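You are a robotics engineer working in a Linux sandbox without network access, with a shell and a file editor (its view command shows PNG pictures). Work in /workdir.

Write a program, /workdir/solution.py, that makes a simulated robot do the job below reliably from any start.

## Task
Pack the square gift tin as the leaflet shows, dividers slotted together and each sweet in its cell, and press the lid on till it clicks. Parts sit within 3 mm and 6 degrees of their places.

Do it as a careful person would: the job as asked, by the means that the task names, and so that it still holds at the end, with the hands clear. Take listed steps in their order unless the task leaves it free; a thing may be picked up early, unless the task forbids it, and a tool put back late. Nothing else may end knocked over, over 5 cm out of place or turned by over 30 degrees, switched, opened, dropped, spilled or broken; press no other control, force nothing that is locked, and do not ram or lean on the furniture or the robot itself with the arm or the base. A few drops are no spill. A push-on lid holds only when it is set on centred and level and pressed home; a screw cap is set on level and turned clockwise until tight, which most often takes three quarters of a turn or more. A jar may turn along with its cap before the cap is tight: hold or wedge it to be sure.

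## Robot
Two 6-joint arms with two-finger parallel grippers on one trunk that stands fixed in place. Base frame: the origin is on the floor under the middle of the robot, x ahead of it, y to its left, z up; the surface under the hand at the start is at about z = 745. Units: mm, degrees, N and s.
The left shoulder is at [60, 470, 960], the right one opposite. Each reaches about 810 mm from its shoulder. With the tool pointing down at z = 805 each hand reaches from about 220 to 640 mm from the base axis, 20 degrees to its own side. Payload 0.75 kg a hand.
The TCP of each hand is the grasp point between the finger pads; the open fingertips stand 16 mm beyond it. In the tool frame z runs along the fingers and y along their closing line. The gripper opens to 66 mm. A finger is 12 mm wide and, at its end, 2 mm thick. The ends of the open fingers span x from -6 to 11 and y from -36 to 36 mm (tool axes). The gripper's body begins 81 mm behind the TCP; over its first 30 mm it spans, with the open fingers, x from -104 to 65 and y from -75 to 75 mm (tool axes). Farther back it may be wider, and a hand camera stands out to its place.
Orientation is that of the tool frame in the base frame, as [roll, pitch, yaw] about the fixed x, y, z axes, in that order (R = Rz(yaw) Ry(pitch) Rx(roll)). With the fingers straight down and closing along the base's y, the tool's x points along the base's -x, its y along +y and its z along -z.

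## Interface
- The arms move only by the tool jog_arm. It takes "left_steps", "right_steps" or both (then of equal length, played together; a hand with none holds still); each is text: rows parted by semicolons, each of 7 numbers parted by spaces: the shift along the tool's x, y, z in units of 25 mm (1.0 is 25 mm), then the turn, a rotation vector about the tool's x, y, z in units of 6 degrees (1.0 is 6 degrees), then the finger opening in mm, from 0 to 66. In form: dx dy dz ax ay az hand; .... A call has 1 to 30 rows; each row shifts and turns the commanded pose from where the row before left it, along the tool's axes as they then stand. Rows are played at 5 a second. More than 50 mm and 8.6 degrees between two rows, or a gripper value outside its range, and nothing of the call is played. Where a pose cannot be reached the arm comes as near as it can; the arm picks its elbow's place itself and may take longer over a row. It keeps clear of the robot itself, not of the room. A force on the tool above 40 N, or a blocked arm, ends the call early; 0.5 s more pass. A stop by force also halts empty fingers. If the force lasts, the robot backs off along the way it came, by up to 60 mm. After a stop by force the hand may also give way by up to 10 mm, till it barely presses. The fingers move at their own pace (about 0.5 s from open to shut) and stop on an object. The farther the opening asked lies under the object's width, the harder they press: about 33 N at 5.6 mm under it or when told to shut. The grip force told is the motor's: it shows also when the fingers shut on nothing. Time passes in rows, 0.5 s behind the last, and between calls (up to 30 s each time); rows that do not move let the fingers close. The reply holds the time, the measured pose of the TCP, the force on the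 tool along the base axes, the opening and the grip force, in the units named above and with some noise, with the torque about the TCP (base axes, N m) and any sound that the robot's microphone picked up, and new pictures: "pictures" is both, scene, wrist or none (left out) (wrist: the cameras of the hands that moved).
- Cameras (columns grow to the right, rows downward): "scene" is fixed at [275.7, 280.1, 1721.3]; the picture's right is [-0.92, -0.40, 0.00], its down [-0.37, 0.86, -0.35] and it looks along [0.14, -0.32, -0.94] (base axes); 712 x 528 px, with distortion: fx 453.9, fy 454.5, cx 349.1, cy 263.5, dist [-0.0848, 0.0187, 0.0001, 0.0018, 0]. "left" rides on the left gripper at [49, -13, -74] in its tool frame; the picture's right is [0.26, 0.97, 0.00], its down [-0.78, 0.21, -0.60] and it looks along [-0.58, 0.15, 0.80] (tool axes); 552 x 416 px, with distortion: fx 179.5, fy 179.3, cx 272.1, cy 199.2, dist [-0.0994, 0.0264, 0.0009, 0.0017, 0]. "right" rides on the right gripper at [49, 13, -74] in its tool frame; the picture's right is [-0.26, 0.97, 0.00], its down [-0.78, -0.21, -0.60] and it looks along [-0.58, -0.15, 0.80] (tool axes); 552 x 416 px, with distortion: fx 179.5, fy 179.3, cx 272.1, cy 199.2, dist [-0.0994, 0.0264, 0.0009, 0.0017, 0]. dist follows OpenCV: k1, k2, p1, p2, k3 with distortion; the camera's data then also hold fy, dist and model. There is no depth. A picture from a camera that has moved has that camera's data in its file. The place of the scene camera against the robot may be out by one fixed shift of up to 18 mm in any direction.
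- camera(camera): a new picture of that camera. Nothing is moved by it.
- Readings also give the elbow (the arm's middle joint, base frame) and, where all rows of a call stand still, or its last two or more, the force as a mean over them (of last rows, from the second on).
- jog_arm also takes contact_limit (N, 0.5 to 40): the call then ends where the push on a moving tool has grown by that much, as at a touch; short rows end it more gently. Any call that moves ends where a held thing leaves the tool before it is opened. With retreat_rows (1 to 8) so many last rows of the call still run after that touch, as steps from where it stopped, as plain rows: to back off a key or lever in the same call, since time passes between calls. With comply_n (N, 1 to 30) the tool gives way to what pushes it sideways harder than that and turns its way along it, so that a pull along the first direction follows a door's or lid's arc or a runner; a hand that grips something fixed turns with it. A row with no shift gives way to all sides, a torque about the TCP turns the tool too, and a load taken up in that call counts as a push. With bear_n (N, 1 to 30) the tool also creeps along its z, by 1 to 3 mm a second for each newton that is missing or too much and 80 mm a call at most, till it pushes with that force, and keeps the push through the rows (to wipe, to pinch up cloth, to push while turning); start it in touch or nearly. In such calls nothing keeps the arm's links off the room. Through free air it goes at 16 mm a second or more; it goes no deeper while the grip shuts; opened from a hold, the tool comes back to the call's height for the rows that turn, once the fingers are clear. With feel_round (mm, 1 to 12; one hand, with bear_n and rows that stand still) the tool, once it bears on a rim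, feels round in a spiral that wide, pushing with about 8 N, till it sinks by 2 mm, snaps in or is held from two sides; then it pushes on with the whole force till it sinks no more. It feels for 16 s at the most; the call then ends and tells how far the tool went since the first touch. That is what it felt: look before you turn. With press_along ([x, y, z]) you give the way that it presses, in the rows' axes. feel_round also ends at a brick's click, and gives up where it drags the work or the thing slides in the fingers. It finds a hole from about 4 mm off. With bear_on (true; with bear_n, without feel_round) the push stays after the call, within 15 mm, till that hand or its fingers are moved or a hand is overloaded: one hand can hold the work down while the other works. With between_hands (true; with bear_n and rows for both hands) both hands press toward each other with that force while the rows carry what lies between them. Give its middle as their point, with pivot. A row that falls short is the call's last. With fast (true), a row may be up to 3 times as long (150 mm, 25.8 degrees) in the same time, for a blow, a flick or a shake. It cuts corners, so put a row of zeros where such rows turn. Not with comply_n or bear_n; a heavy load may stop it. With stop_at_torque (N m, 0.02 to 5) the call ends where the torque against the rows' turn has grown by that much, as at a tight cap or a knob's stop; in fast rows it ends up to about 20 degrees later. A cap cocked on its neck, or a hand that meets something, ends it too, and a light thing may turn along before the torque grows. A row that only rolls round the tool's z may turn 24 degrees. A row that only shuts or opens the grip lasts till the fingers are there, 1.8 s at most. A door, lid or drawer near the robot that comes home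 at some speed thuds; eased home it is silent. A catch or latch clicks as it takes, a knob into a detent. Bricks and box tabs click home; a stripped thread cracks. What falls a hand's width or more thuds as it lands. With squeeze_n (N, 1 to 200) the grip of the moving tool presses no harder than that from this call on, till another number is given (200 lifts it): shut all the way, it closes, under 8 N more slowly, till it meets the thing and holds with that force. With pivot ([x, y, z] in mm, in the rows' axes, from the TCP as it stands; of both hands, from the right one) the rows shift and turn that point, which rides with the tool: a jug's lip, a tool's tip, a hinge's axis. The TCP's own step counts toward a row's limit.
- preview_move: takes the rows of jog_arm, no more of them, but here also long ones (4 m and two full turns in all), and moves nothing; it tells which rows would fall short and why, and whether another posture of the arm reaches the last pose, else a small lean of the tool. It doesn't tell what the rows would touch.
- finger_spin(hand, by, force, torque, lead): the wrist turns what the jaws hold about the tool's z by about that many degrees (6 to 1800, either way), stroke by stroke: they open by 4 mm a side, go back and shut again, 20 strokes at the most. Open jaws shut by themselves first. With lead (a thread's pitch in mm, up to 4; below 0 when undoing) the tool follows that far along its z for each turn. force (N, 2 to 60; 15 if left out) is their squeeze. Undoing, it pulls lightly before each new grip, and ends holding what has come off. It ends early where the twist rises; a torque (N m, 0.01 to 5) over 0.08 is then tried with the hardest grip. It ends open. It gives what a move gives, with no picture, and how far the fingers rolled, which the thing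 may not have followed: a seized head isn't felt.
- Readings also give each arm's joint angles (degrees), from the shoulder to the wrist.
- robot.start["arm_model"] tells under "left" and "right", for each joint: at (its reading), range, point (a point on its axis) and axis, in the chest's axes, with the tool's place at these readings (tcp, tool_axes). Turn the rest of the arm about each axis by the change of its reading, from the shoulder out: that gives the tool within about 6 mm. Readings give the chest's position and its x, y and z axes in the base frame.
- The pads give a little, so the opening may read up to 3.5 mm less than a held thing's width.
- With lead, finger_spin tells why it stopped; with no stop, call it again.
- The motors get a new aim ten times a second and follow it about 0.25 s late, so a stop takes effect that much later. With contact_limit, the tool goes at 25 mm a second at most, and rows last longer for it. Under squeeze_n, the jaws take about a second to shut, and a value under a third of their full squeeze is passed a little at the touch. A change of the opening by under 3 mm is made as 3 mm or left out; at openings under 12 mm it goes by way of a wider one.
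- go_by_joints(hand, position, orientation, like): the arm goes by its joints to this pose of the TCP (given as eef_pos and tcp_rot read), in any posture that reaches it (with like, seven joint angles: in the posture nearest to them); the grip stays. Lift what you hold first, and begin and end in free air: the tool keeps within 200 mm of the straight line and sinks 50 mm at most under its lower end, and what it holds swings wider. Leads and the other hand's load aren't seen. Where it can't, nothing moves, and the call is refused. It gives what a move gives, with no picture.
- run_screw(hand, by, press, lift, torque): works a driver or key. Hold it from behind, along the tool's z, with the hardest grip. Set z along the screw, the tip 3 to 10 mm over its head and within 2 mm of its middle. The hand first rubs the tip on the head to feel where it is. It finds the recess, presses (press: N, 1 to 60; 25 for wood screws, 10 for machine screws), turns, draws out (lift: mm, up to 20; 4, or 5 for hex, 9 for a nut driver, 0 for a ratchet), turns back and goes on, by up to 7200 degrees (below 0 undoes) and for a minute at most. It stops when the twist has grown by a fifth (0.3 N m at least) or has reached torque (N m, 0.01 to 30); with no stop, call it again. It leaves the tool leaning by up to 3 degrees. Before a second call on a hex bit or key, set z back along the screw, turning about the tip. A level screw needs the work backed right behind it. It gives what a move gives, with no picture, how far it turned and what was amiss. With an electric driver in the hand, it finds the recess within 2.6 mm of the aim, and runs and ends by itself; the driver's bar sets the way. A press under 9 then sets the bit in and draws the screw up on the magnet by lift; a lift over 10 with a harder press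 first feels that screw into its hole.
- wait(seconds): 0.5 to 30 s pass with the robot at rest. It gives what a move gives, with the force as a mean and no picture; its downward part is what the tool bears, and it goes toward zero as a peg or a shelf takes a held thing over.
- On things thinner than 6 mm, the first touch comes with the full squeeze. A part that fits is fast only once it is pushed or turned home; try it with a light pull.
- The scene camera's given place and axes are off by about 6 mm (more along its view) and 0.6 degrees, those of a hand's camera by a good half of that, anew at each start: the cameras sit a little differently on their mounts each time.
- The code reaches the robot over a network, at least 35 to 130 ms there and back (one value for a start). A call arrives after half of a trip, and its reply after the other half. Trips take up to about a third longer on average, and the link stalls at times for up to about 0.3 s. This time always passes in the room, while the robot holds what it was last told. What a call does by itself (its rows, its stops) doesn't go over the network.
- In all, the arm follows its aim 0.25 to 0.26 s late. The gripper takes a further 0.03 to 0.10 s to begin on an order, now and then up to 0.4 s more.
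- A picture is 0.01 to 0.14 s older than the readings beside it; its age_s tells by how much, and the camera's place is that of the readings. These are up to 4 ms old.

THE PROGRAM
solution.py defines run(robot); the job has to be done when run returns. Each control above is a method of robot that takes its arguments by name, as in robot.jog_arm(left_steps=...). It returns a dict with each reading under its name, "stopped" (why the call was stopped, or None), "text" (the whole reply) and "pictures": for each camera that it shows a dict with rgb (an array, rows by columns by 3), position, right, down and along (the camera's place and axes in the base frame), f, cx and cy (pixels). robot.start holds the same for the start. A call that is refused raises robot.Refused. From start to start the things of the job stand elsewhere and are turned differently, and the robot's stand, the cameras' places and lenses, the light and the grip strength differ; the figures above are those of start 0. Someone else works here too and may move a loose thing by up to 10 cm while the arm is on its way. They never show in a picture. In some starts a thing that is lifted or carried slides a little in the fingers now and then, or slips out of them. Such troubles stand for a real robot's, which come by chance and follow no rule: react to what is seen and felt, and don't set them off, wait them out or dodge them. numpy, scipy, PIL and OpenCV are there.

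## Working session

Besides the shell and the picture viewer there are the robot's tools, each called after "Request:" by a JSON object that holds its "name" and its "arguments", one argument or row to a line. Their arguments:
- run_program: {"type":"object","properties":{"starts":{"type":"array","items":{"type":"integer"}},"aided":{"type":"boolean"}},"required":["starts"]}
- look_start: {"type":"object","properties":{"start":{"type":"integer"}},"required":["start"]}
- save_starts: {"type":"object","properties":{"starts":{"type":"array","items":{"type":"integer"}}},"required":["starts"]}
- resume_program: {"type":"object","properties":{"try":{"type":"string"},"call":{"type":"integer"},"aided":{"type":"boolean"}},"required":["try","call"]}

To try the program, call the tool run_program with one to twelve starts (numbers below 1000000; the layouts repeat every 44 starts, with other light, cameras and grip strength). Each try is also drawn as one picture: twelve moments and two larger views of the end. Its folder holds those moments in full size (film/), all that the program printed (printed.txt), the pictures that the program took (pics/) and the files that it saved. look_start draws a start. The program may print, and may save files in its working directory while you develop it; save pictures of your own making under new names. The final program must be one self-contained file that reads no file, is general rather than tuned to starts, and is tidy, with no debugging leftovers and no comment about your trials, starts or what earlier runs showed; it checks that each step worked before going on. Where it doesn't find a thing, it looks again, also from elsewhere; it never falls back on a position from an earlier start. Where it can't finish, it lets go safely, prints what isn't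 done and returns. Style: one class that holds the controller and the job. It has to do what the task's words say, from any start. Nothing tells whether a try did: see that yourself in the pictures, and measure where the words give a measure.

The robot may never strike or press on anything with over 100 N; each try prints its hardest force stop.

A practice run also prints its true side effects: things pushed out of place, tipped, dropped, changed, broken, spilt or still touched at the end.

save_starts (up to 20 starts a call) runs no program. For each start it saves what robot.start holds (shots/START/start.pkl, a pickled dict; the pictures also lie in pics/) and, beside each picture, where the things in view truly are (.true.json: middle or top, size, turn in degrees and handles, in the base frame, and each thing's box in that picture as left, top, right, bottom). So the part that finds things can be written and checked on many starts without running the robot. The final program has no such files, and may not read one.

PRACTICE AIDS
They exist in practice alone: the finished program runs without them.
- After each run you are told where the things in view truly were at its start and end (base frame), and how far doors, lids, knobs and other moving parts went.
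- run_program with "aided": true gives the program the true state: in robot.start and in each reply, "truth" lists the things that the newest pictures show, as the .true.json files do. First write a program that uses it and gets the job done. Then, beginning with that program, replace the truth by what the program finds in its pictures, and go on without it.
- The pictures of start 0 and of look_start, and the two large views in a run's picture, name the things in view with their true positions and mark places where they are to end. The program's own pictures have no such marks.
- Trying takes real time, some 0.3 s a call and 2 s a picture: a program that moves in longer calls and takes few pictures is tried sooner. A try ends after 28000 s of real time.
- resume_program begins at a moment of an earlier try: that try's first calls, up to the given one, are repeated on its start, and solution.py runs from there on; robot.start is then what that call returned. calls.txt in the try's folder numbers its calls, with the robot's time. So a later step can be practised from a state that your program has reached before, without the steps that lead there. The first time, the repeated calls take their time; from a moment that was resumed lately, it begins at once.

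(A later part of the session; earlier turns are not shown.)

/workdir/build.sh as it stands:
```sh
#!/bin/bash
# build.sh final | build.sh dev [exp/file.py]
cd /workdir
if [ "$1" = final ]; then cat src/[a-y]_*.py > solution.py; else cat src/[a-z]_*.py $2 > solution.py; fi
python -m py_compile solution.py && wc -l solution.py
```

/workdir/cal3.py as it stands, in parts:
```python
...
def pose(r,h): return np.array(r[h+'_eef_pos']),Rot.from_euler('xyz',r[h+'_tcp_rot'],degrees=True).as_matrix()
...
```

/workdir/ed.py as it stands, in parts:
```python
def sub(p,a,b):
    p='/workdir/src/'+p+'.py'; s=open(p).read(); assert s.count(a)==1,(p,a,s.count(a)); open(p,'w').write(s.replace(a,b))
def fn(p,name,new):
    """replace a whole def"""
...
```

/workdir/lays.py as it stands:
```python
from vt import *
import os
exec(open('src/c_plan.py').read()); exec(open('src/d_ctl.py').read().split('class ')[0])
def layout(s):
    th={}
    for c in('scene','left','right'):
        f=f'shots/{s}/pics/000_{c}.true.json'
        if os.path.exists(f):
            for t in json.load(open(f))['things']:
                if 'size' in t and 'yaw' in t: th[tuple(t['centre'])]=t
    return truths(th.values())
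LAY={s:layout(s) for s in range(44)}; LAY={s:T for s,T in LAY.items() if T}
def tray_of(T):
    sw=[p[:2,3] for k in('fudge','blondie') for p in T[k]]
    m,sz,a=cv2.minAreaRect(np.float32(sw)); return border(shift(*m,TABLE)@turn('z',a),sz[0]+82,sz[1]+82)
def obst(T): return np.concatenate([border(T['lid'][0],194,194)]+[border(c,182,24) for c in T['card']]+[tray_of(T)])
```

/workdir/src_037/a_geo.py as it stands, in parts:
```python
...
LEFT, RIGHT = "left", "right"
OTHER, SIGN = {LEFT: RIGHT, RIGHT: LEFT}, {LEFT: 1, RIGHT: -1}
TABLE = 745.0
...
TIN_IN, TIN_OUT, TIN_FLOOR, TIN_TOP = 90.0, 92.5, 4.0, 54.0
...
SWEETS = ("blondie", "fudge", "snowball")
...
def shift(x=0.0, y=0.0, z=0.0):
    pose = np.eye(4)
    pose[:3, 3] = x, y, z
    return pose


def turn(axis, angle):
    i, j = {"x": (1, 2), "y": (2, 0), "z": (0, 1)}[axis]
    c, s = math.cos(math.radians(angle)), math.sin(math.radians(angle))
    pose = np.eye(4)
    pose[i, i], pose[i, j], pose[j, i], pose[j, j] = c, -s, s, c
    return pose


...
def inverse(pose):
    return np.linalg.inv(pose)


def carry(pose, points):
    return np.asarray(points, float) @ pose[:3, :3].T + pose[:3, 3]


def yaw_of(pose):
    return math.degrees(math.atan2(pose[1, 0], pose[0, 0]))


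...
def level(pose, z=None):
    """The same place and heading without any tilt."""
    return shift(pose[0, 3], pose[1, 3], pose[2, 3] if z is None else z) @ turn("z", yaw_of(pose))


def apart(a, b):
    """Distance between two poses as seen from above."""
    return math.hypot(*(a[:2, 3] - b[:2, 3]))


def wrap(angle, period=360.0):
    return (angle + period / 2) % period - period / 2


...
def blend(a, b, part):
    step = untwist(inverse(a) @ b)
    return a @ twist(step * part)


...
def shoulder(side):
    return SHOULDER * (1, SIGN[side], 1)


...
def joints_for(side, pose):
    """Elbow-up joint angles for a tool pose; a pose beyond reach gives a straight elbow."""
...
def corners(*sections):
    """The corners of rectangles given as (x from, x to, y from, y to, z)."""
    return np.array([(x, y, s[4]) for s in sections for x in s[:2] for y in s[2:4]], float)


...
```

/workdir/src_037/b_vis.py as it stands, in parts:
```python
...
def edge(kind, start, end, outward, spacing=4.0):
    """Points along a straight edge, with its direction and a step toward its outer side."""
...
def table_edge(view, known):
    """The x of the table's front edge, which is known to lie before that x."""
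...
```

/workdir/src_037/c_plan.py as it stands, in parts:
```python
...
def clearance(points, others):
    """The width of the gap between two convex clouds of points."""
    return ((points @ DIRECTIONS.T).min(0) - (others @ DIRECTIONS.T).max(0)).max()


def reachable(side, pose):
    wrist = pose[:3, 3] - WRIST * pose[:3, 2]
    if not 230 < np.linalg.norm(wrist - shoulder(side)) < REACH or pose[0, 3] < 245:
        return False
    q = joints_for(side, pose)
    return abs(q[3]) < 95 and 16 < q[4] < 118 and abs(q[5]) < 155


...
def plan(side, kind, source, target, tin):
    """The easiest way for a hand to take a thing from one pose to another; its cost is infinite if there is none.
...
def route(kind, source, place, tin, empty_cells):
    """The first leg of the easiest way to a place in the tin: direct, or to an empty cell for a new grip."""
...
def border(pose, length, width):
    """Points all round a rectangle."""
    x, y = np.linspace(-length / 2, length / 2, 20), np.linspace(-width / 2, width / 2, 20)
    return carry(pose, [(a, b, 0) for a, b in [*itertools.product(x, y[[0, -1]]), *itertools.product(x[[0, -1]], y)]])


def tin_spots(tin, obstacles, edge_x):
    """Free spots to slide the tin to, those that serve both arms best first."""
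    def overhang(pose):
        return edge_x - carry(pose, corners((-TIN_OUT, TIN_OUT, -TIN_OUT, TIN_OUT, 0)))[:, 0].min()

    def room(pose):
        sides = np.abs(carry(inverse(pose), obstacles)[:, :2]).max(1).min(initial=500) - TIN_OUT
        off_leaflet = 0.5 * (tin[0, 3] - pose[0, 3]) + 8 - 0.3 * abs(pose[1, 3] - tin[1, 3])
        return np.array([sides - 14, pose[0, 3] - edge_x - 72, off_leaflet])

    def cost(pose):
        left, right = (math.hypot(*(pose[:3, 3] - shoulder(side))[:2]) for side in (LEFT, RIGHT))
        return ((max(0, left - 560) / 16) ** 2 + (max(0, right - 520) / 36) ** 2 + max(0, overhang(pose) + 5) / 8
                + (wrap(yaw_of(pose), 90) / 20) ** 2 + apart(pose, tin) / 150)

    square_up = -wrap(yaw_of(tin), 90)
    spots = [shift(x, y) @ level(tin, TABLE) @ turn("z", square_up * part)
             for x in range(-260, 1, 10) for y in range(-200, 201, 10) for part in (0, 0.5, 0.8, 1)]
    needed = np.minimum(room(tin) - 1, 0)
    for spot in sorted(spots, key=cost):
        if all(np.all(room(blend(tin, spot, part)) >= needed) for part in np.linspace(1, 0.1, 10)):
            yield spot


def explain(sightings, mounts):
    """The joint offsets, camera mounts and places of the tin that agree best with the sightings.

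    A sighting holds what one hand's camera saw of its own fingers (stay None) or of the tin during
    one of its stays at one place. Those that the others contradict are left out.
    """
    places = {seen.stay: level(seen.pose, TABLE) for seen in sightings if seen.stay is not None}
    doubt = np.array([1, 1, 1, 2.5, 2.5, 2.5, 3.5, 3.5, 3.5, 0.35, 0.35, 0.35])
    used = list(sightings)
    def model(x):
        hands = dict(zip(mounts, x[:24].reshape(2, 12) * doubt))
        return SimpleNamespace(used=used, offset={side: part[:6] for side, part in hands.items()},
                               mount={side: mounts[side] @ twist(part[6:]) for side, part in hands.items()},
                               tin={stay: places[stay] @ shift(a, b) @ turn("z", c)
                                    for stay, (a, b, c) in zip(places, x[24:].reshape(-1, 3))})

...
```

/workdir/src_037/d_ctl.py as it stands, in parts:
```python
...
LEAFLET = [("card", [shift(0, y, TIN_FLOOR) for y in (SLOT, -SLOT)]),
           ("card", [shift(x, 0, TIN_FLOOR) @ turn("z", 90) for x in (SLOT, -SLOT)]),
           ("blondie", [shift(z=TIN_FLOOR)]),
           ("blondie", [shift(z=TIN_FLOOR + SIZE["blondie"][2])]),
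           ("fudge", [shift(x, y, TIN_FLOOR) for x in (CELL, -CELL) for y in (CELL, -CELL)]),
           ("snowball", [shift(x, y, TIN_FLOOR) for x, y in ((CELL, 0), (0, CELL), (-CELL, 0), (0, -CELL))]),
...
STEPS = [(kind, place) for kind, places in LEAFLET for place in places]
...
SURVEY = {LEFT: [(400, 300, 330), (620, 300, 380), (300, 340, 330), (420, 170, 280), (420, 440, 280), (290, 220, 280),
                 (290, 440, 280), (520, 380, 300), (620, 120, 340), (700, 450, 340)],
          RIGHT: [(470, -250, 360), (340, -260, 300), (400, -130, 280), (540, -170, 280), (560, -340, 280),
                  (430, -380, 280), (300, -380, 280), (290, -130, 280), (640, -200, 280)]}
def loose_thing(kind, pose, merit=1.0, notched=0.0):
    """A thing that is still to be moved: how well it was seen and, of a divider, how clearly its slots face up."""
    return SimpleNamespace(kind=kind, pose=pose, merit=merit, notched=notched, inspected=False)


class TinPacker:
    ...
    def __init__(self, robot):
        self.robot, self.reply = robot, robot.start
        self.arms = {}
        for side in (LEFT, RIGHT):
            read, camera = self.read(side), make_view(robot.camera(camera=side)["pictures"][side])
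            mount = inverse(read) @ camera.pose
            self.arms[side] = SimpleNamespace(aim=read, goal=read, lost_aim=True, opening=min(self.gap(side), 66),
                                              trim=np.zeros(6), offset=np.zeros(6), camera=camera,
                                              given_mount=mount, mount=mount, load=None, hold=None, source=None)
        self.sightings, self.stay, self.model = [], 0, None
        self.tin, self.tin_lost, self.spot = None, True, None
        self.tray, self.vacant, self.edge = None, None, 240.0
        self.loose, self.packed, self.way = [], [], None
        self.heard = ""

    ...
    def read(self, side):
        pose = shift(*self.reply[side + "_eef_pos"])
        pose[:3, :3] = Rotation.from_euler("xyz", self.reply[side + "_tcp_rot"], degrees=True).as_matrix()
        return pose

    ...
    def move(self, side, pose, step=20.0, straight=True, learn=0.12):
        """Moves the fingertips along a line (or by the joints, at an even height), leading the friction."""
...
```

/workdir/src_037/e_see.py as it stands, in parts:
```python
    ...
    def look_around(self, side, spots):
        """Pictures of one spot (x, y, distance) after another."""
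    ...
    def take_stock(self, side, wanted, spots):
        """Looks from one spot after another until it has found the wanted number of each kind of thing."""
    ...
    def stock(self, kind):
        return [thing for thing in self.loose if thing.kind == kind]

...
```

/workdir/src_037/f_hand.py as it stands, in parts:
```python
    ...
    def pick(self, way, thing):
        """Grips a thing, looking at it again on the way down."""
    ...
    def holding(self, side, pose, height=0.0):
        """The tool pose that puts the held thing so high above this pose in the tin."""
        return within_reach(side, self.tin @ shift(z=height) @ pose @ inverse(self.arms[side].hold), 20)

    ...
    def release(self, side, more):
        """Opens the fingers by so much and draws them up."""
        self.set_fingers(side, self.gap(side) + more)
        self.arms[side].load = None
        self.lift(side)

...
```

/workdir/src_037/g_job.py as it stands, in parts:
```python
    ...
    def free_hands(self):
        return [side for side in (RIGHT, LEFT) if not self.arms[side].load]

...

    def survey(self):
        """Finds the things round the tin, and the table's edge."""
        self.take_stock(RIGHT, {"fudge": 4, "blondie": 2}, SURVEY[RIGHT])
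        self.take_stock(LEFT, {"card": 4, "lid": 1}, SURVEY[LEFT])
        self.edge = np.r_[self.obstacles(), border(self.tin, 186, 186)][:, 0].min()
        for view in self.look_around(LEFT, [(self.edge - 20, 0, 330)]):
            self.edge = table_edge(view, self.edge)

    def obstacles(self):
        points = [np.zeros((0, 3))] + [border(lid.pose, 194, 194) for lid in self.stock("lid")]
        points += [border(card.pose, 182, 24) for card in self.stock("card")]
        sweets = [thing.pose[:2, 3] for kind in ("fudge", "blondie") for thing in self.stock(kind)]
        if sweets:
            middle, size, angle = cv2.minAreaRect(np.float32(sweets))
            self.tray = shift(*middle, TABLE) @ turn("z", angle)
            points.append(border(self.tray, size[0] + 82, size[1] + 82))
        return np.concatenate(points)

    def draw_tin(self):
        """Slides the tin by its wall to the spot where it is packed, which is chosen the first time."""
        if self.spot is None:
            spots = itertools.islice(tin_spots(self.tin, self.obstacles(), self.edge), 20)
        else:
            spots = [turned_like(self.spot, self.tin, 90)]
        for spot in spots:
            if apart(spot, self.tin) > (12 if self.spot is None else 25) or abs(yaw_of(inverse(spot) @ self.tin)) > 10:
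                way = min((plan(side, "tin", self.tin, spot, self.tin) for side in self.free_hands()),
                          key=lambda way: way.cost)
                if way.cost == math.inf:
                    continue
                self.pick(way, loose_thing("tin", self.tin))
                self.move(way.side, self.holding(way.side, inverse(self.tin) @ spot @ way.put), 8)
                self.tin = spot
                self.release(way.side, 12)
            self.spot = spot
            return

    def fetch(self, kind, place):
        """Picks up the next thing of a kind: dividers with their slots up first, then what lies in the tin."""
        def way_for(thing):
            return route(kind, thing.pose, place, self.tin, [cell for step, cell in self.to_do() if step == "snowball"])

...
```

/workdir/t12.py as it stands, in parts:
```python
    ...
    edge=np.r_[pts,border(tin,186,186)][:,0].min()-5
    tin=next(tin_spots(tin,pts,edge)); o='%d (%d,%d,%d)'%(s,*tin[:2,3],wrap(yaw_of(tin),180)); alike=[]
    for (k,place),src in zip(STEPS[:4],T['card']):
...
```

```bash
cd /workdir && head -30 src/a_geo.py && cat ed.py && cat > /tmp/e.py <<'EOF'
from ed import *
s=open('src/c_plan.py').read()
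a=s.index('def tin_spots'); b=s.index('def explain')
new='''def slides(tin, first, obstacles, edge_x):
    """Ways to slide the tin round the obstacles, each as its waypoints; those whose end serves both arms best first.

    The leaflet stands behind the tin's first place, so the tin goes aside from there only as it comes nearer.
    """
    passed = np.linspace(first[:2, 3], tin[:2, 3], 5)

    def lack_of_room(pose):
        sides = np.abs(carry(inverse(pose), obstacles)[:, :2]).max(1).min(initial=500) - TIN_OUT
        nearer, aside = (passed - pose[:2, 3]).T
        return np.maximum([14 - sides, edge_x + 72 - pose[0, 3], min(0.3 * abs(aside) - 0.5 * nearer) - 8], 0).sum()

    def cost(pose):
        left, right = (math.hypot(*(pose[:3, 3] - shoulder(side))[:2]) for side in (LEFT, RIGHT))
        overhang = edge_x - carry(pose, corners((-TIN_OUT, TIN_OUT, -TIN_OUT, TIN_OUT, 0)))[:, 0].min()
        return ((max(0, left - 560) / 16) ** 2 + (max(0, right - 520) / 36) ** 2 + max(0, overhang + 5) / 8
                + (wrap(yaw_of(pose), 90) / 20) ** 2)

    def waypoints(path):
        direct = [blend(path[0], path[-1], part) for part in np.linspace(0, 1, 20)]
        if len(path) < 3 or max(map(lack_of_room, direct)) < max(map(lack_of_room, path)) + 1:
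            return path[-1:]
        return waypoints(path[:len(path) // 2 + 1]) + waypoints(path[len(path) // 2:])

    grid = KDTree(list(itertools.product(range(-260, 101, 10), range(-200, 201, 10), range(0, 51, 10))))
    spots = [shift(x, y) @ level(tin, TABLE) @ turn("z", -wrap(yaw_of(tin), 90) * part / 50) for x, y, part in grid.data]
    lacks, start = np.array([lack_of_room(spot) for spot in spots]), grid.query((0, 0, 0))[1]
    effort = np.where(lacks < max(14, lacks[start] + 1), 1 + lacks, math.inf) / 150
    costs, before = dijkstra(grid.sparse_distance_matrix(grid, 18).multiply(effort), indices=start,
                             return_predecessors=True)
    for end in np.argsort(costs + lacks + [cost(spot) for spot in spots])[:np.isfinite(costs).sum()]:
        path = [end]
        while path[0] != start:
            path.insert(0, before[path[0]])
        yield waypoints([spots[index] for index in path])


'''
open('src/c_plan.py','w').write(s[:a]+new+s[b:])
EOF
PYTHONPATH=.:$PYTHONPATH python /tmp/e.py; python -c "import scipy; print(scipy.__version__)"
```

```text
"""Packs the square gift tin as its leaflet shows and presses the lid on.

The hand cameras first sight the tin from many sides, which calibrates both arms, and the tin is slid
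to where both reach all its cells. Things are then found by their colours and measured by fitting their
edges in the pictures: before each grip, in the fingers, and once more in their place.

Poses are 4 x 4 matrices in the base frame (mm), angles are degrees. A thing's own frame has
its origin in the middle of its underside; the tin's x axis runs from guide to guide.
"""
import itertools
import math
from types import SimpleNamespace

import cv2
import numpy as np
from scipy import ndimage
from scipy.optimize import least_squares
from scipy.spatial import ConvexHull, distance
from scipy.spatial.transform import Rotation

LEFT, RIGHT = "left", "right"
OTHER, SIGN = {LEFT: RIGHT, RIGHT: LEFT}, {LEFT: 1, RIGHT: -1}
TABLE = 745.0
CLEAR = TABLE + 100.0                                       # fingertips this high pass over everything

# The arm: shoulder to elbow, elbow to wrist, wrist to TCP.
UPPER, FORE, WRIST = 305.85, 300.0, 199.73
SHOULDER = np.array([60.0, 470.0, 960.0])
REACH = 596.0
TIP = np.array([3.8, 0.0, 15.7])                            # middle of the fingertips, tool frame
def sub(p,a,b):
    p='/workdir/src/'+p+'.py'; s=open(p).read(); assert s.count(a)==1,(p,a,s.count(a)); open(p,'w').write(s.replace(a,b))
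def fn(p,name,new):
    """replace a whole def"""
    import re
    p='/workdir/src/'+p+'.py'; L=open(p).read().split('\n')
    i=[k for k,l in enumerate(L) if re.match(r'( {4})?def %s\('%name,l)]; assert len(i)==1,(name,i); i=i[0]
    ind=len(L[i])-len(L[i].lstrip()); j=i+1
    while j<len(L) and (not L[j].strip() or len(L[j])-len(L[j].lstrip())>ind): j+=1
    k=j
    while not L[j-1].strip(): j-=1
    open(p,'w').write('\n'.join(L[:i]+(new.strip('\n').split('\n')+L[j:] if new else L[k:])))
1.16.1
```

```bash
cd /workdir && cat > /tmp/e.py <<'EOF'
from ed import *
sub('a_geo','from scipy.spatial import ConvexHull, distance','from scipy.sparse.csgraph import dijkstra\nfrom scipy.spatial import ConvexHull, KDTree, distance')
fn('c_plan','slides','''
def slides(tin, first, obstacles, edge_x):
    """Ways to slide the tin round the obstacles, each as its waypoints; those whose end serves both arms best first.

    The leaflet stands behind the tin's first place, so the tin goes aside from there only as it comes nearer.
    """
    def lack_of_room(pose):
        sides = np.abs(carry(inverse(pose), obstacles)[:, :2]).max(1).min(initial=500) - TIN_OUT
        nearer, aside = (np.linspace(first[:2, 3], tin[:2, 3], 5) - pose[:2, 3]).T
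        return max(0, 14 - sides, edge_x + 72 - pose[0, 3], min(0.3 * abs(aside) - 0.5 * nearer) - 8)

    def cost(pose):
        left, right = (math.hypot(*(pose[:3, 3] - shoulder(side))[:2]) for side in (LEFT, RIGHT))
        overhang = edge_x - carry(pose, corners((-TIN_OUT, TIN_OUT, -TIN_OUT, TIN_OUT, 0)))[:, 0].min()
        return ((max(0, left - 560) / 16) ** 2 + (max(0, right - 520) / 36) ** 2 + max(0, overhang + 5) / 8
                + (wrap(yaw_of(pose), 90) / 20) ** 2)

    def waypoints(path):
        direct = [blend(path[0], path[-1], part) for part in np.linspace(0, 1, len(path))]
        if sum(map(lack_of_room, direct)) < sum(map(lack_of_room, path)) + 3:
            return path[-1:]
        return waypoints(path[:len(path) // 2 + 1]) + waypoints(path[len(path) // 2:])

    flat, square_up = level(tin, TABLE), -wrap(yaw_of(tin), 90)
    grid = KDTree(list(itertools.product(range(-260, 101, 10), range(-200, 201, 10), range(0, 51, 10))))
    spots = [shift(x, y) @ flat @ turn("z", square_up * part / 50) for x, y, part in grid.data]
    lacks, start = np.array([lack_of_room(spot) for spot in spots]), grid.query((0, 0, 0))[1]
    steps = grid.sparse_distance_matrix(grid, 18).multiply(np.exp(lacks / 4) / 150)
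    efforts, before = dijkstra(steps, indices=start, return_predecessors=True)
    for end in np.argsort(efforts + lacks + [cost(spot) for spot in spots]):
        path = [end]
        while path[0] != start:
            path.insert(0, before[path[0]])
        yield waypoints([spots[index] for index in path])
''')
fn('g_job','survey','''
    def survey(self):
        """Finds the things round the tin, and the table's edge."""
        self.take_stock(RIGHT, {"fudge": 4, "blondie": 2}, SURVEY[RIGHT])
        self.take_stock(LEFT, {"card": 4, "lid": 1}, SURVEY[LEFT])
        points = [np.zeros((0, 3))] + [border(lid.pose, 194, 194) for lid in self.stock("lid")]
        points += [border(card.pose, 182, 24) for card in self.stock("card")]
        sweets = [thing.pose[:2, 3] for kind in ("fudge", "blondie") for thing in self.stock(kind)]
        if sweets:
            middle, size, angle = cv2.minAreaRect(np.float32(sweets))
            self.tray = shift(*middle, TABLE) @ turn("z", angle)
            points.append(border(self.tray, size[0] + 82, size[1] + 82))
        self.obstacles = np.concatenate(points)
        self.edge = np.r_[self.obstacles, border(self.tin, 186, 186)][:, 0].min()
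        for view in self.look_around(LEFT, [(self.edge - 20, 0, 330)]):
            self.edge = table_edge(view, self.edge)
''')
fn('g_job','obstacles','')
fn('g_job','draw_tin','''
    def draw_tin(self):
        """Slides the tin by its wall to a spot where both arms reach into it, unless it still stands there."""
        def stands_at(spot, within):
            return apart(spot, self.tin) < within and abs(wrap(yaw_of(spot) - yaw_of(self.tin), 90)) < 10

        if self.spot is not None and stands_at(self.spot, 25):
            return
        for path in itertools.islice(slides(self.tin, self.model.tin[0], self.obstacles, self.edge), 40):
            spot = path[-1]
            if not stands_at(spot, 12):
                way = min((plan(side, "tin", self.tin, spot, self.tin) for side in self.free_hands()),
                          key=lambda way: way.cost)
                if way.cost == math.inf:
                    continue
                self.pick(way, loose_thing("tin", self.tin))
                for pose in path:
                    self.move(way.side, self.holding(way.side, inverse(self.tin) @ pose @ way.put), 8)
                    self.tin = pose
                self.release(way.side, 12)
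            self.spot = spot
            return
''')
sub('d_ctl','self.tray, self.vacant, self.edge = None, None, 240.0','self.tray, self.vacant, self.obstacles, self.edge = None, None, None, 240.0')
EOF
PYTHONPATH=.:$PYTHONPATH python /tmp/e.py; cat > /tmp/a.py <<'EOF'
from lays import *
s=open('src_037/c_plan.py').read(); exec(s[s.index('def tin_spots'):s.index('def explain')])
f=lambda p:'(%d,%d,%d)'%(*p[:2,3],round(wrap(yaw_of(p),90)))
for s,T in LAY.items():
    tin=T['tin'][0]; O=obst(T); edge=np.r_[O,border(tin,186,186)][:,0].min()-15
    t=time.time(); p=next(slides(tin,tin,O,edge)); t=time.time()-t
    print(s,f(tin),'old',f(next(tin_spots(tin,O,edge))),'new',*map(f,p),'%.1fs'%t)
EOF
PYTHONPATH=.:$PYTHONPATH python /tmp/a.py
```

```text
0 (523,1,-34) old (343,-19,0) new (343,-19,0) 1.3s
2 (470,125,-2) old (350,95,0) new (410,125,-2) (350,85,0) 1.3s
3 (491,98,36) old (361,-12,0) new (361,-12,0) 1.3s
4 (474,56,1) old (434,36,0) new (434,36,0) 1.3s
5 (454,76,-14) old (344,26,0) new (344,26,0) 1.3s
7 (522,40,10) old (362,-10,0) new (362,-10,0) 1.3s
8 (504,65,6) old (364,-5,0) new (364,-5,2) 1.3s
9 (427,-123,-1) old (337,-83,0) new (347,-93,0) (337,-53,0) (337,-23,0) 1.3s
10 (550,34,27) old (440,24,0) new (440,34,0) 1.3s
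12 (526,68,37) old (436,28,0) new (436,28,0) 1.3s
13 (405,129,-32) old (345,89,0) new (345,89,0) 1.3s
14 (487,45,17) old (347,-5,0) new (347,-5,0) 1.3s
16 (422,-1,-8) old (332,-21,0) new (332,-21,-2) 1.3s
17 (439,81,30) old (359,41,0) new (359,41,0) 1.2s
21 (529,118,11) old (409,28,0) new (409,28,0) 1.3s
22 (518,-16,-5) old (348,-16,0) new (348,-16,-1) 1.3s
23 (472,-8,-11) old (372,-8,0) new (372,-8,0) 1.3s
24 (474,64,40) old (404,14,0) new (404,14,0) 1.3s
25 (431,-28,18) old (361,-8,0) new (361,-8,0) 1.3s
27 (582,-52,27) old (392,8,0) new (392,8,0) 1.3s
28 (520,26,-43) old (400,6,0) new (400,6,0) 1.3s
29 (416,98,-16) old (356,8,0) new (356,8,0) 1.3s
30 (540,-2,-12) old (400,8,0) new (400,8,0) 1.3s
31 (435,14,10) old (345,-16,0) new (345,-16,0) 1.3s
32 (545,-46,-5) old (515,24,-2) new (485,-76,-2) (435,-76,-2) (325,-66,0) 1.3s
33 (585,73,2) old (435,33,2) new (435,33,1) 1.3s
34 (464,-58,18) old (404,-8,0) new (404,-8,0) 1.3s
36 (488,0,-10) old (338,-20,0) new (338,-20,0) 1.3s
37 (529,2,4) old (439,32,0) new (439,32,0) 1.3s
38 (520,-9,-33) old (360,-9,0) new (360,-9,0) 1.0s
40 (488,-91,6) old (448,-11,0) new (448,-11,0) 1.1s
41 (486,94,-29) old (386,14,0) new (376,4,0) 1.2s
42 (501,4,7) old (411,14,0) new (411,14,0) 1.2s
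43 (530,-42,8) old (360,-12,0) new (360,-12,0) 1.0s
```

```bash
cd /workdir && cat > /tmp/a.py <<'EOF'
from lays import *
f=lambda p:'(%d,%d,%d)'%(*p[:2,3],round(wrap(yaw_of(p),90)))
rnd=np.random.default_rng(int(sys.argv[1])); n=0; legs=[]
for s,T in LAY.items():
    first=T['tin'][0]; O=obst(T); edge=np.r_[O,border(first,186,186)][:,0].min()-15
    room=lambda p:np.abs(carry(inverse(p),O)[:,:2]).max(1).min()-TIN_OUT
    base=next(slides(first,first,O,edge))[-1]
    for k in range(5):
        while True:
            a=rnd.uniform(0,6.3); r=rnd.uniform(50,100)
            tin=shift(r*np.cos(a),r*np.sin(a))@(first if k<4 else base)@turn('z',rnd.uniform(-25,25))
            if room(tin)>2 and tin[0,3]<first[0,3]+50 and tin[0,3]>edge+50: break
        for i,p in enumerate(itertools.islice(slides(tin,first,O,edge),40)):
            w=min((plan(h,'tin',tin,p[-1],tin) for h in OTHER),key=lambda w:w.cost)
            if w.cost<math.inf: break
        else: print(s,f(tin),'NO WAY',flush=True); continue
        way=[blend(a,b,t) for a,b in zip([tin]+p,p) for t in np.linspace(0,1,15)]
        least=min(map(room,way)); elbow=min(joints_for(w.side,q@w.put@w.grip)[2] for q in way); n+=1; legs.append(len(p))
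        if apart(p[-1],base)>25 or least<min(room(tin),14)-3 or elbow<20 or i>0: print(s,f(first),f(tin),'->',*map(f,p),'base',f(base),'room %.0f least %.0f elbow %.0f i %d cost %.0f'%(room(tin),least,elbow,i,w.cost),flush=True)
print(n,np.bincount(legs))
EOF
(PYTHONPATH=.:$PYTHONPATH OMP_NUM_THREADS=1 python /tmp/a.py 1 > /tmp/o1 2>&1 &  PYTHONPATH=.:$PYTHONPATH OMP_NUM_THREADS=1 python /tmp/a.py 2 > /tmp/o2 2>&1; wait); cat /tmp/o1 /tmp/o2
```

```text
7 (522,40,10) (555,106,4) -> (535,76,4) (515,56,4) (465,56,4) (365,-3,0) base (362,-10,0) room 14 least 9 elbow 50 i 0 cost 2
32 (545,-46,-5) (553,13,-6) -> (513,-56,-1) (503,-66,0) (493,-66,0) (483,-66,0) (453,-66,0) (323,-66,0) base (325,-66,0) room 57 least 10 elbow 35 i 0 cost 4
170 [  0 139   9  13   7   1   1]
9 (427,-123,-1) (370,-160,0) -> (350,-90,0) (340,-70,0) (340,-50,0) (340,-20,0) base (337,-23,0) room 20 least 10 elbow 82 i 0 cost 1
9 (427,-123,-1) (309,-118,-19) -> (329,-108,-15) (329,-98,-15) (329,-68,-11) (329,-38,-4) (339,-18,0) base (337,-23,0) room 40 least 10 elbow 81 i 0 cost 1
32 (545,-46,-5) (529,49,-25) -> (519,-30,-20) (499,-70,-10) (489,-80,-5) (479,-80,-5) (469,-80,-5) (319,-60,-5) base (325,-66,0) room 16 least 11 elbow 15 i 0 cost 3
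32 (545,-46,-5) (558,6,8) -> (508,-63,2) (448,-73,0) (328,-63,0) base (325,-66,0) room 39 least 11 elbow 34 i 0 cost 4
170 [  0 141   7   9   9   3   1]
```

```bash
cd /workdir && cat > syn.py <<'EOF'
from lays import *
f=lambda p:'(%d,%d,%d)'%(*p[:2,3],round(wrap(yaw_of(p),180)))
G={'tin':['tin'],'lid':['lid'],'rack':['card'],'tray':list(SWEETS)}
mid=lambda T,g:np.mean([p[:2,3] for k in G[g] for p in T[k]],0)
def synth(rnd):
    L=list(LAY.values()); common=lambda T:np.mean([mid(T,g) for g in G],0)
    while True:
        c=common(L[rnd.integers(len(L))])+rnd.normal(0,6,2); T={}
        for g in G:
            S=L[rnd.integers(len(L))]; m=mid(S,g); to=c+(m-common(S))+rnd.normal(0,10,2)
            X=shift(*to)@turn('z',rnd.normal(0,3))@shift(*-m)
            for k in G[g]: T[k]=[X@p for p in S[k]]
        B=[border(T['tin'][0],186,186),border(T['lid'][0],194,194),np.concatenate([border(c,182,24) for c in T['card']]),tray_of(T)]
        if all(clearance(a*(1,1,0),b*(1,1,0))>6 for a,b in itertools.combinations(B,2)): return T
def job(T):
    first=T['tin'][0]; O=obst(T); edge=np.r_[O,border(first,186,186)][:,0].min()-15; T={k:list(v) for k,v in T.items()}
    for p in itertools.islice(slides(first,first,O,edge),40):
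        w=min((plan(h,'tin',first,p[-1],first) for h in OTHER),key=lambda w:w.cost)
        if w.cost<math.inf: break
    else: return math.inf,f(first)+' NO WAY'
    room=lambda p:np.abs(carry(inverse(p),O)[:,:2]).max(1).min()-TIN_OUT
    least=min(room(blend(a,b,t)) for a,b in zip([first]+p,p) for t in np.linspace(0,1,15))
    tin=p[-1]; o='%s->%s legs %d room %.0f'%(f(first),f(tin),len(p),least); worst=0; todo=list(STEPS)
    for kind,places in LEAFLET:
        o+=' '+kind[0]+':'
        for place in sorted(places,key=lambda place:-apart(tin@place,shift(*shoulder(RIGHT)))):
            empty=[c for k,c in todo if k=='snowball']
            for i in np.argsort([-apart(q,shift(*shoulder(RIGHT))) for q in T[kind]]):
                w=route(kind,level(T[kind][i]),place,tin,empty)
                if w.cost<math.inf: break
            if not T[kind]: continue
            del T[kind][i]; todo=[t for t in todo if t[1] is not place]; worst=max(worst,w.cost)
            o+='%.0f%s '%(w.cost,'' if w.stop is place else '*')
    return worst,o
if sys.argv[1]=='real':
    for s in map(int,sys.argv[2:]): t=time.time(); print(s,job(LAY[s])[1],'%.0fs'%(time.time()-t),flush=True)
else:
    for s in range(int(sys.argv[1]),int(sys.argv[2])):
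        T=synth(np.random.default_rng(s)); w,o=job(T); print(s,'WORST %.0f'%w,o,'lid',f(T['lid'][0]),'rack',mid(T,'rack').round(),'tray',mid(T,'tray').round(),flush=True)
EOF
OMP_NUM_THREADS=1 python syn.py real 32 9 2 4 10 33 37 40 13
```

```text
32 (545,-46,-5)->(325,-66,0) legs 3 room 10 c:2 14  c:4 2  b:2  b:1  f:5 4 4 4  s:1 1 1 1  l:3  3s
9 (427,-123,89)->(337,-23,-90) legs 3 room 11 c:2 1  c:1 4  b:3  b:1  f:9 5 4 4  s:3 2 1 1  l:3  3s
2 (470,125,88)->(350,85,90) legs 2 room 14 c:1 1  c:1 1  b:11  b:6  f:13* 13* 9 5  s:10* 10* 6 2  l:7  10s
4 (474,56,1)->(434,36,0) legs 1 room 16 c:2 4  c:3 1  b:15  b:7  f:17* 14* 12 5  s:13* 17* 5 3  l:5  10s
10 (550,34,-63)->(440,34,-90) legs 1 room 51 c:4 2  c:2 5  b:26  b:7  f:22* 15* 14 5  s:18* 19* 5 3  l:4  11s
33 (585,73,-88)->(435,33,-89) legs 1 room 14 c:4 2  c:2 4  b:17  b:7  f:19* 14* 12 5  s:14* 17* 4 3  l:6  11s
37 (529,2,-86)->(439,32,90) legs 1 room 68 c:4 2  c:2 5  b:16  b:7  f:19* 15* 13 5  s:14* 18* 5 3  l:6  10s
40 (488,-91,6)->(448,-11,0) legs 1 room 15 c:4 14  c:9 4  b:14  b:4  f:21* 11 7 5  s:12 11 2 2  l:9  4s
13 (405,129,-32)->(345,89,0) legs 1 room 19 c:1 1  c:1 1  b:10  b:6  f:13* 13* 9 5  s:9* 9* 6 2  l:1  11s
```

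```bash
cd /workdir && (OMP_NUM_THREADS=1 timeout 560 python syn.py 0 100 > /tmp/o1 2>&1 & OMP_NUM_THREADS=1 timeout 560 python syn.py 100 200 > /tmp/o2 2>&1; wait); cat /tmp/o1 /tmp/o2 | wc -l; cat /tmp/o1 /tmp/o2 | sort -k3,3gr | head -14; echo; cat /tmp/o1 /tmp/o2 | sort -k8,8g | head -6
```

```text
160
101 WORST inf (406,143,-82)->(286,33,-88) legs 1 room 16 c:24 2  c:1 1  b:5  b:1  f:12* inf 5 inf  s:5 3 inf 1  l:2  lid (615,492,35) rack [298. 421.] tray [ 434. -165.]
105 WORST inf (490,101,77)->(440,41,90) legs 1 room 16 c:4 2  c:2 4  b:14  b:inf  f:22* 16* 15 inf  s:20* 20* 6 inf  l:6  lid (682,369,-89) rack [493. 329.] tray [ 600. -167.]
119 WORST inf (499,137,-82)->(419,107,-90) legs 1 room 20 c:1 1  c:1 1  b:20*  b:inf  f:48* 17* 20* 12  s:17* 17* 16* 8  l:7  lid (706,481,29) rack [427. 388.] tray [ 528. -127.]
121 WORST inf (468,108,76)->(398,38,90) legs 1 room 16 c:2 1  c:1 3  b:7  b:inf  f:24* 14* 8 5  s:15 14* 4 2  l:3  lid (634,339,-89) rack [407. 361.] tray [ 561. -192.]
137 WORST inf (575,-47,-79)->(405,12,-90) legs 1 room 33 c:3 2  c:1 4  b:6  b:3  f:14* 10 6 4  s:10 9 2 1  l:inf  lid (756,261,59) rack [420. 280.] tray [ 505. -296.]
17 WORST inf (526,22,-86)->(416,12,90) legs 1 room 28 c:4 2  c:2 6  b:6  b:16  f:22* 13 7 5  s:14 11 3 2  l:inf  lid (780,338,62) rack [429. 351.] tray [ 571. -206.]
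20 WORST inf (534,-69,36)->(454,-29,0) legs 1 room 16 c:6 28  c:13 5  b:7  b:3  f:25* 8 7 4  s:10 9 2 1  l:inf  lid (745,236,23) rack [489. 179.] tray [ 558. -340.]
64 WORST inf (472,133,-77)->(412,123,-90) legs 1 room 12 c:1 1  c:1 1  b:26*  b:inf  f:19* 19* 20* inf  s:18* 18* 17* 10  l:2  lid (631,421,-86) rack [430. 349.] tray [ 523. -118.]
172 WORST 45 (544,98,83)->(444,58,-90) legs 1 room 17 c:3 2  c:1 3  b:32  b:12  f:45* 18* 21 7  s:18* 19* 10 5  l:17  lid (756,391,21) rack [447. 424.] tray [ 562. -191.]
113 WORST 44 (521,99,43)->(431,69,0) legs 3 room 9 c:1 2  c:2 1  b:28  b:12  f:44* 18* 20 8  s:16* 16* 12 5  l:8  lid (700,367,8) rack [432. 332.] tray [ 550. -179.]
127 WORST 24 (590,126,-84)->(430,46,-84) legs 1 room 16 c:3 2  c:1 4  b:24  b:9  f:18* 15* 18 6  s:16* 16* 5 3  l:5  lid (669,399,4) rack [453. 388.] tray [ 517. -157.]
136 WORST 24 (549,115,-15)->(429,55,0) legs 1 room 15 c:1 3  c:2 1  b:24  b:9  f:18* 16* 15 6  s:17* 16* 7 3  l:4  lid (670,424,-14) rack [431. 361.] tray [ 512. -154.]
38 WORST 23 (564,58,84)->(444,38,90) legs 1 room 16 c:4 2  c:2 5  b:22  b:9  f:23* 15* 15 6  s:15* 19* 6 3  l:10  lid (705,328,6) rack [465. 355.] tray [ 552. -211.]
41 WORST 22 (594,134,-6)->(394,64,0) legs 1 room 22 c:1 2  c:1 1  b:22  b:7  f:18* 15* 11 5  s:13* 12* 6 3  l:2  lid (618,425,-78) rack [396. 399.] tray [ 524. -175.]

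128 WORST 13 (492,15,-36)->(352,-14,0) legs 4 room 7 c:1 4  c:2 1  b:2  b:1  f:13 5 4 4  s:3 2 1 1  l:2  lid (573,299,-88) rack [388. 235.] tray [ 413. -296.]
113 WORST 44 (521,99,43)->(431,69,0) legs 3 room 9 c:1 2  c:2 1  b:28  b:12  f:44* 18* 20 8  s:16* 16* 12 5  l:8  lid (700,367,8) rack [432. 332.] tray [ 550. -179.]
138 WORST 14 (435,26,35)->(375,-3,0) legs 3 room 10 c:1 4  c:3 2  b:8  b:2  f:14* 6 5 4  s:6 5 1 1  l:2  lid (599,316,-89) rack [366. 346.] tray [ 503. -221.]
73 WORST 12 (489,3,73)->(349,-16,-90) legs 4 room 10 c:3 1  c:1 4  b:2  b:1  f:12 5 4 4  s:3 2 1 1  l:3  lid (593,232,-88) rack [350. 218.] tray [ 430. -295.]
169 WORST 19 (556,-41,81)->(426,-21,84) legs 2 room 11 c:9 3  c:3 11  b:5  b:2  f:19* 8 5 4  s:7 6 1 1  l:8  lid (650,212,88) rack [456. 171.] tray [ 526. -375.]
181 WORST 18 (536,-91,-89)->(426,-21,-90) legs 1 room 11 c:8 3  c:3 14  b:5  b:2  f:18* 6 5 4  s:7 6 1 1  l:9  lid (652,188,-89) rack [447. 175.] tray [ 533. -395.]
```

```bash
cd /workdir && cat > /tmp/e.py <<'EOF'
from ed import *
sub('c_plan','''        return max(0, 14 - sides, edge_x + 72 - pose[0, 3], min(0.3 * abs(aside) - 0.5 * nearer) - 8)''',
'''        return max(0, 14 - sides, max(edge_x, NEAREST) + 72 - pose[0, 3], min(0.3 * abs(aside) - 0.5 * nearer) - 8)''')
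sub('c_plan','pose[0, 3] < 245:','pose[0, 3] < NEAREST:')
sub('a_geo','REACH = 596.0\n','REACH, NEAREST = 596.0, 245.0                               # shoulder to wrist at most; least x of the TCP\n')
s=open('syn.py').read()
s=s.replace("        if all(clearance(","        if any(apart(p,shift(*shoulder(RIGHT if k in SWEETS else LEFT)))>675 for k in T if k!='tin' for p in T[k]) or min(apart(T['tin'][0],shift(*shoulder(h))) for h in OTHER)>685: continue\n        if all(clearance(")
open('syn.py','w').write(s)
EOF
PYTHONPATH=.:$PYTHONPATH python /tmp/e.py; ./build.sh dev; (OMP_NUM_THREADS=1 timeout 560 python syn.py 200 300 > /tmp/o1 2>&1 & OMP_NUM_THREADS=1 timeout 560 python syn.py 100 200 > /tmp/o2 2>&1; wait); cat /tmp/o1 /tmp/o2 | wc -l; cat /tmp/o1 /tmp/o2 | sort -k3,3gr | head -8; echo; cat /tmp/o1 /tmp/o2 | sort -k8,8g | head -3; grep "^101 " /tmp/o2
```

```text
1801 solution.py
190
121 WORST inf (468,108,76)->(398,38,90) legs 1 room 16 c:2 1  c:1 3  b:7  b:inf  f:24* 14* 8 5  s:15 14* 4 2  l:3  lid (634,339,-89) rack [407. 361.] tray [ 561. -192.]
206 WORST inf (487,115,39)->(407,75,0) legs 1 room 14 c:1 2  c:2 1  b:15*  b:inf  f:43* 16* 16 7  s:16* 14* 10 4  l:2  lid (633,383,-86) rack [408. 389.] tray [ 547. -161.]
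272 WORST inf (562,45,9)->(412,15,0) legs 1 room 22 c:2 5  c:4 2  b:6  b:inf  f:22* 13 7 5  s:12 11 3 2  l:5  lid (650,303,-82) rack [428. 324.] tray [ 577. -228.]
113 WORST 44 (521,99,43)->(431,69,0) legs 3 room 9 c:1 2  c:2 1  b:28  b:12  f:44* 18* 20 8  s:16* 16* 12 5  l:8  lid (700,367,8) rack [432. 332.] tray [ 550. -179.]
254 WORST 31 (585,60,-8)->(445,30,0) legs 3 room 13 c:2 6  c:5 2  b:25  b:7  f:18* 16* 13 5  s:31 20* 5 3  l:9  lid (697,335,77) rack [463. 321.] tray [ 567. -208.]
247 WORST 26 (535,35,32)->(405,15,0) legs 1 room 40 c:2 5  c:3 2  b:26  b:3  f:17* 11 6 5  s:11 10 2 1  l:11  lid (712,315,0) rack [433. 301.] tray [ 575. -266.]
127 WORST 24 (590,126,-84)->(430,46,-84) legs 1 room 16 c:3 2  c:1 4  b:24  b:9  f:18* 15* 18 6  s:16* 16* 5 3  l:5  lid (669,399,4) rack [453. 388.] tray [ 517. -157.]
136 WORST 24 (549,115,-15)->(429,55,0) legs 1 room 15 c:1 3  c:2 1  b:24  b:9  f:18* 16* 15 6  s:17* 16* 7 3  l:4  lid (670,424,-14) rack [431. 361.] tray [ 512. -154.]

128 WORST 13 (492,15,-36)->(352,-14,0) legs 4 room 7 c:1 4  c:2 1  b:2  b:1  f:13 5 4 4  s:3 2 1 1  l:2  lid (573,299,-88) rack [388. 235.] tray [ 413. -296.]
113 WORST 44 (521,99,43)->(431,69,0) legs 3 room 9 c:1 2  c:2 1  b:28  b:12  f:44* 18* 20 8  s:16* 16* 12 5  l:8  lid (700,367,8) rack [432. 332.] tray [ 550. -179.]
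267 WORST 12 (511,49,-32)->(361,-10,0) legs 3 room 9 c:1 4  c:3 2  b:3  b:1  f:12* 5 4 4  s:4 3 1 1  l:3  lid (614,330,6) rack [371. 259.] tray [ 454. -267.]
101 WORST 23 (406,143,-82)->(316,33,-82) legs 1 room 14 c:23 2  c:1 2  b:5  b:2  f:12* 6 5 4  s:6 5 1 1  l:2  lid (615,492,35) rack [298. 421.] tray [ 434. -165.]
```

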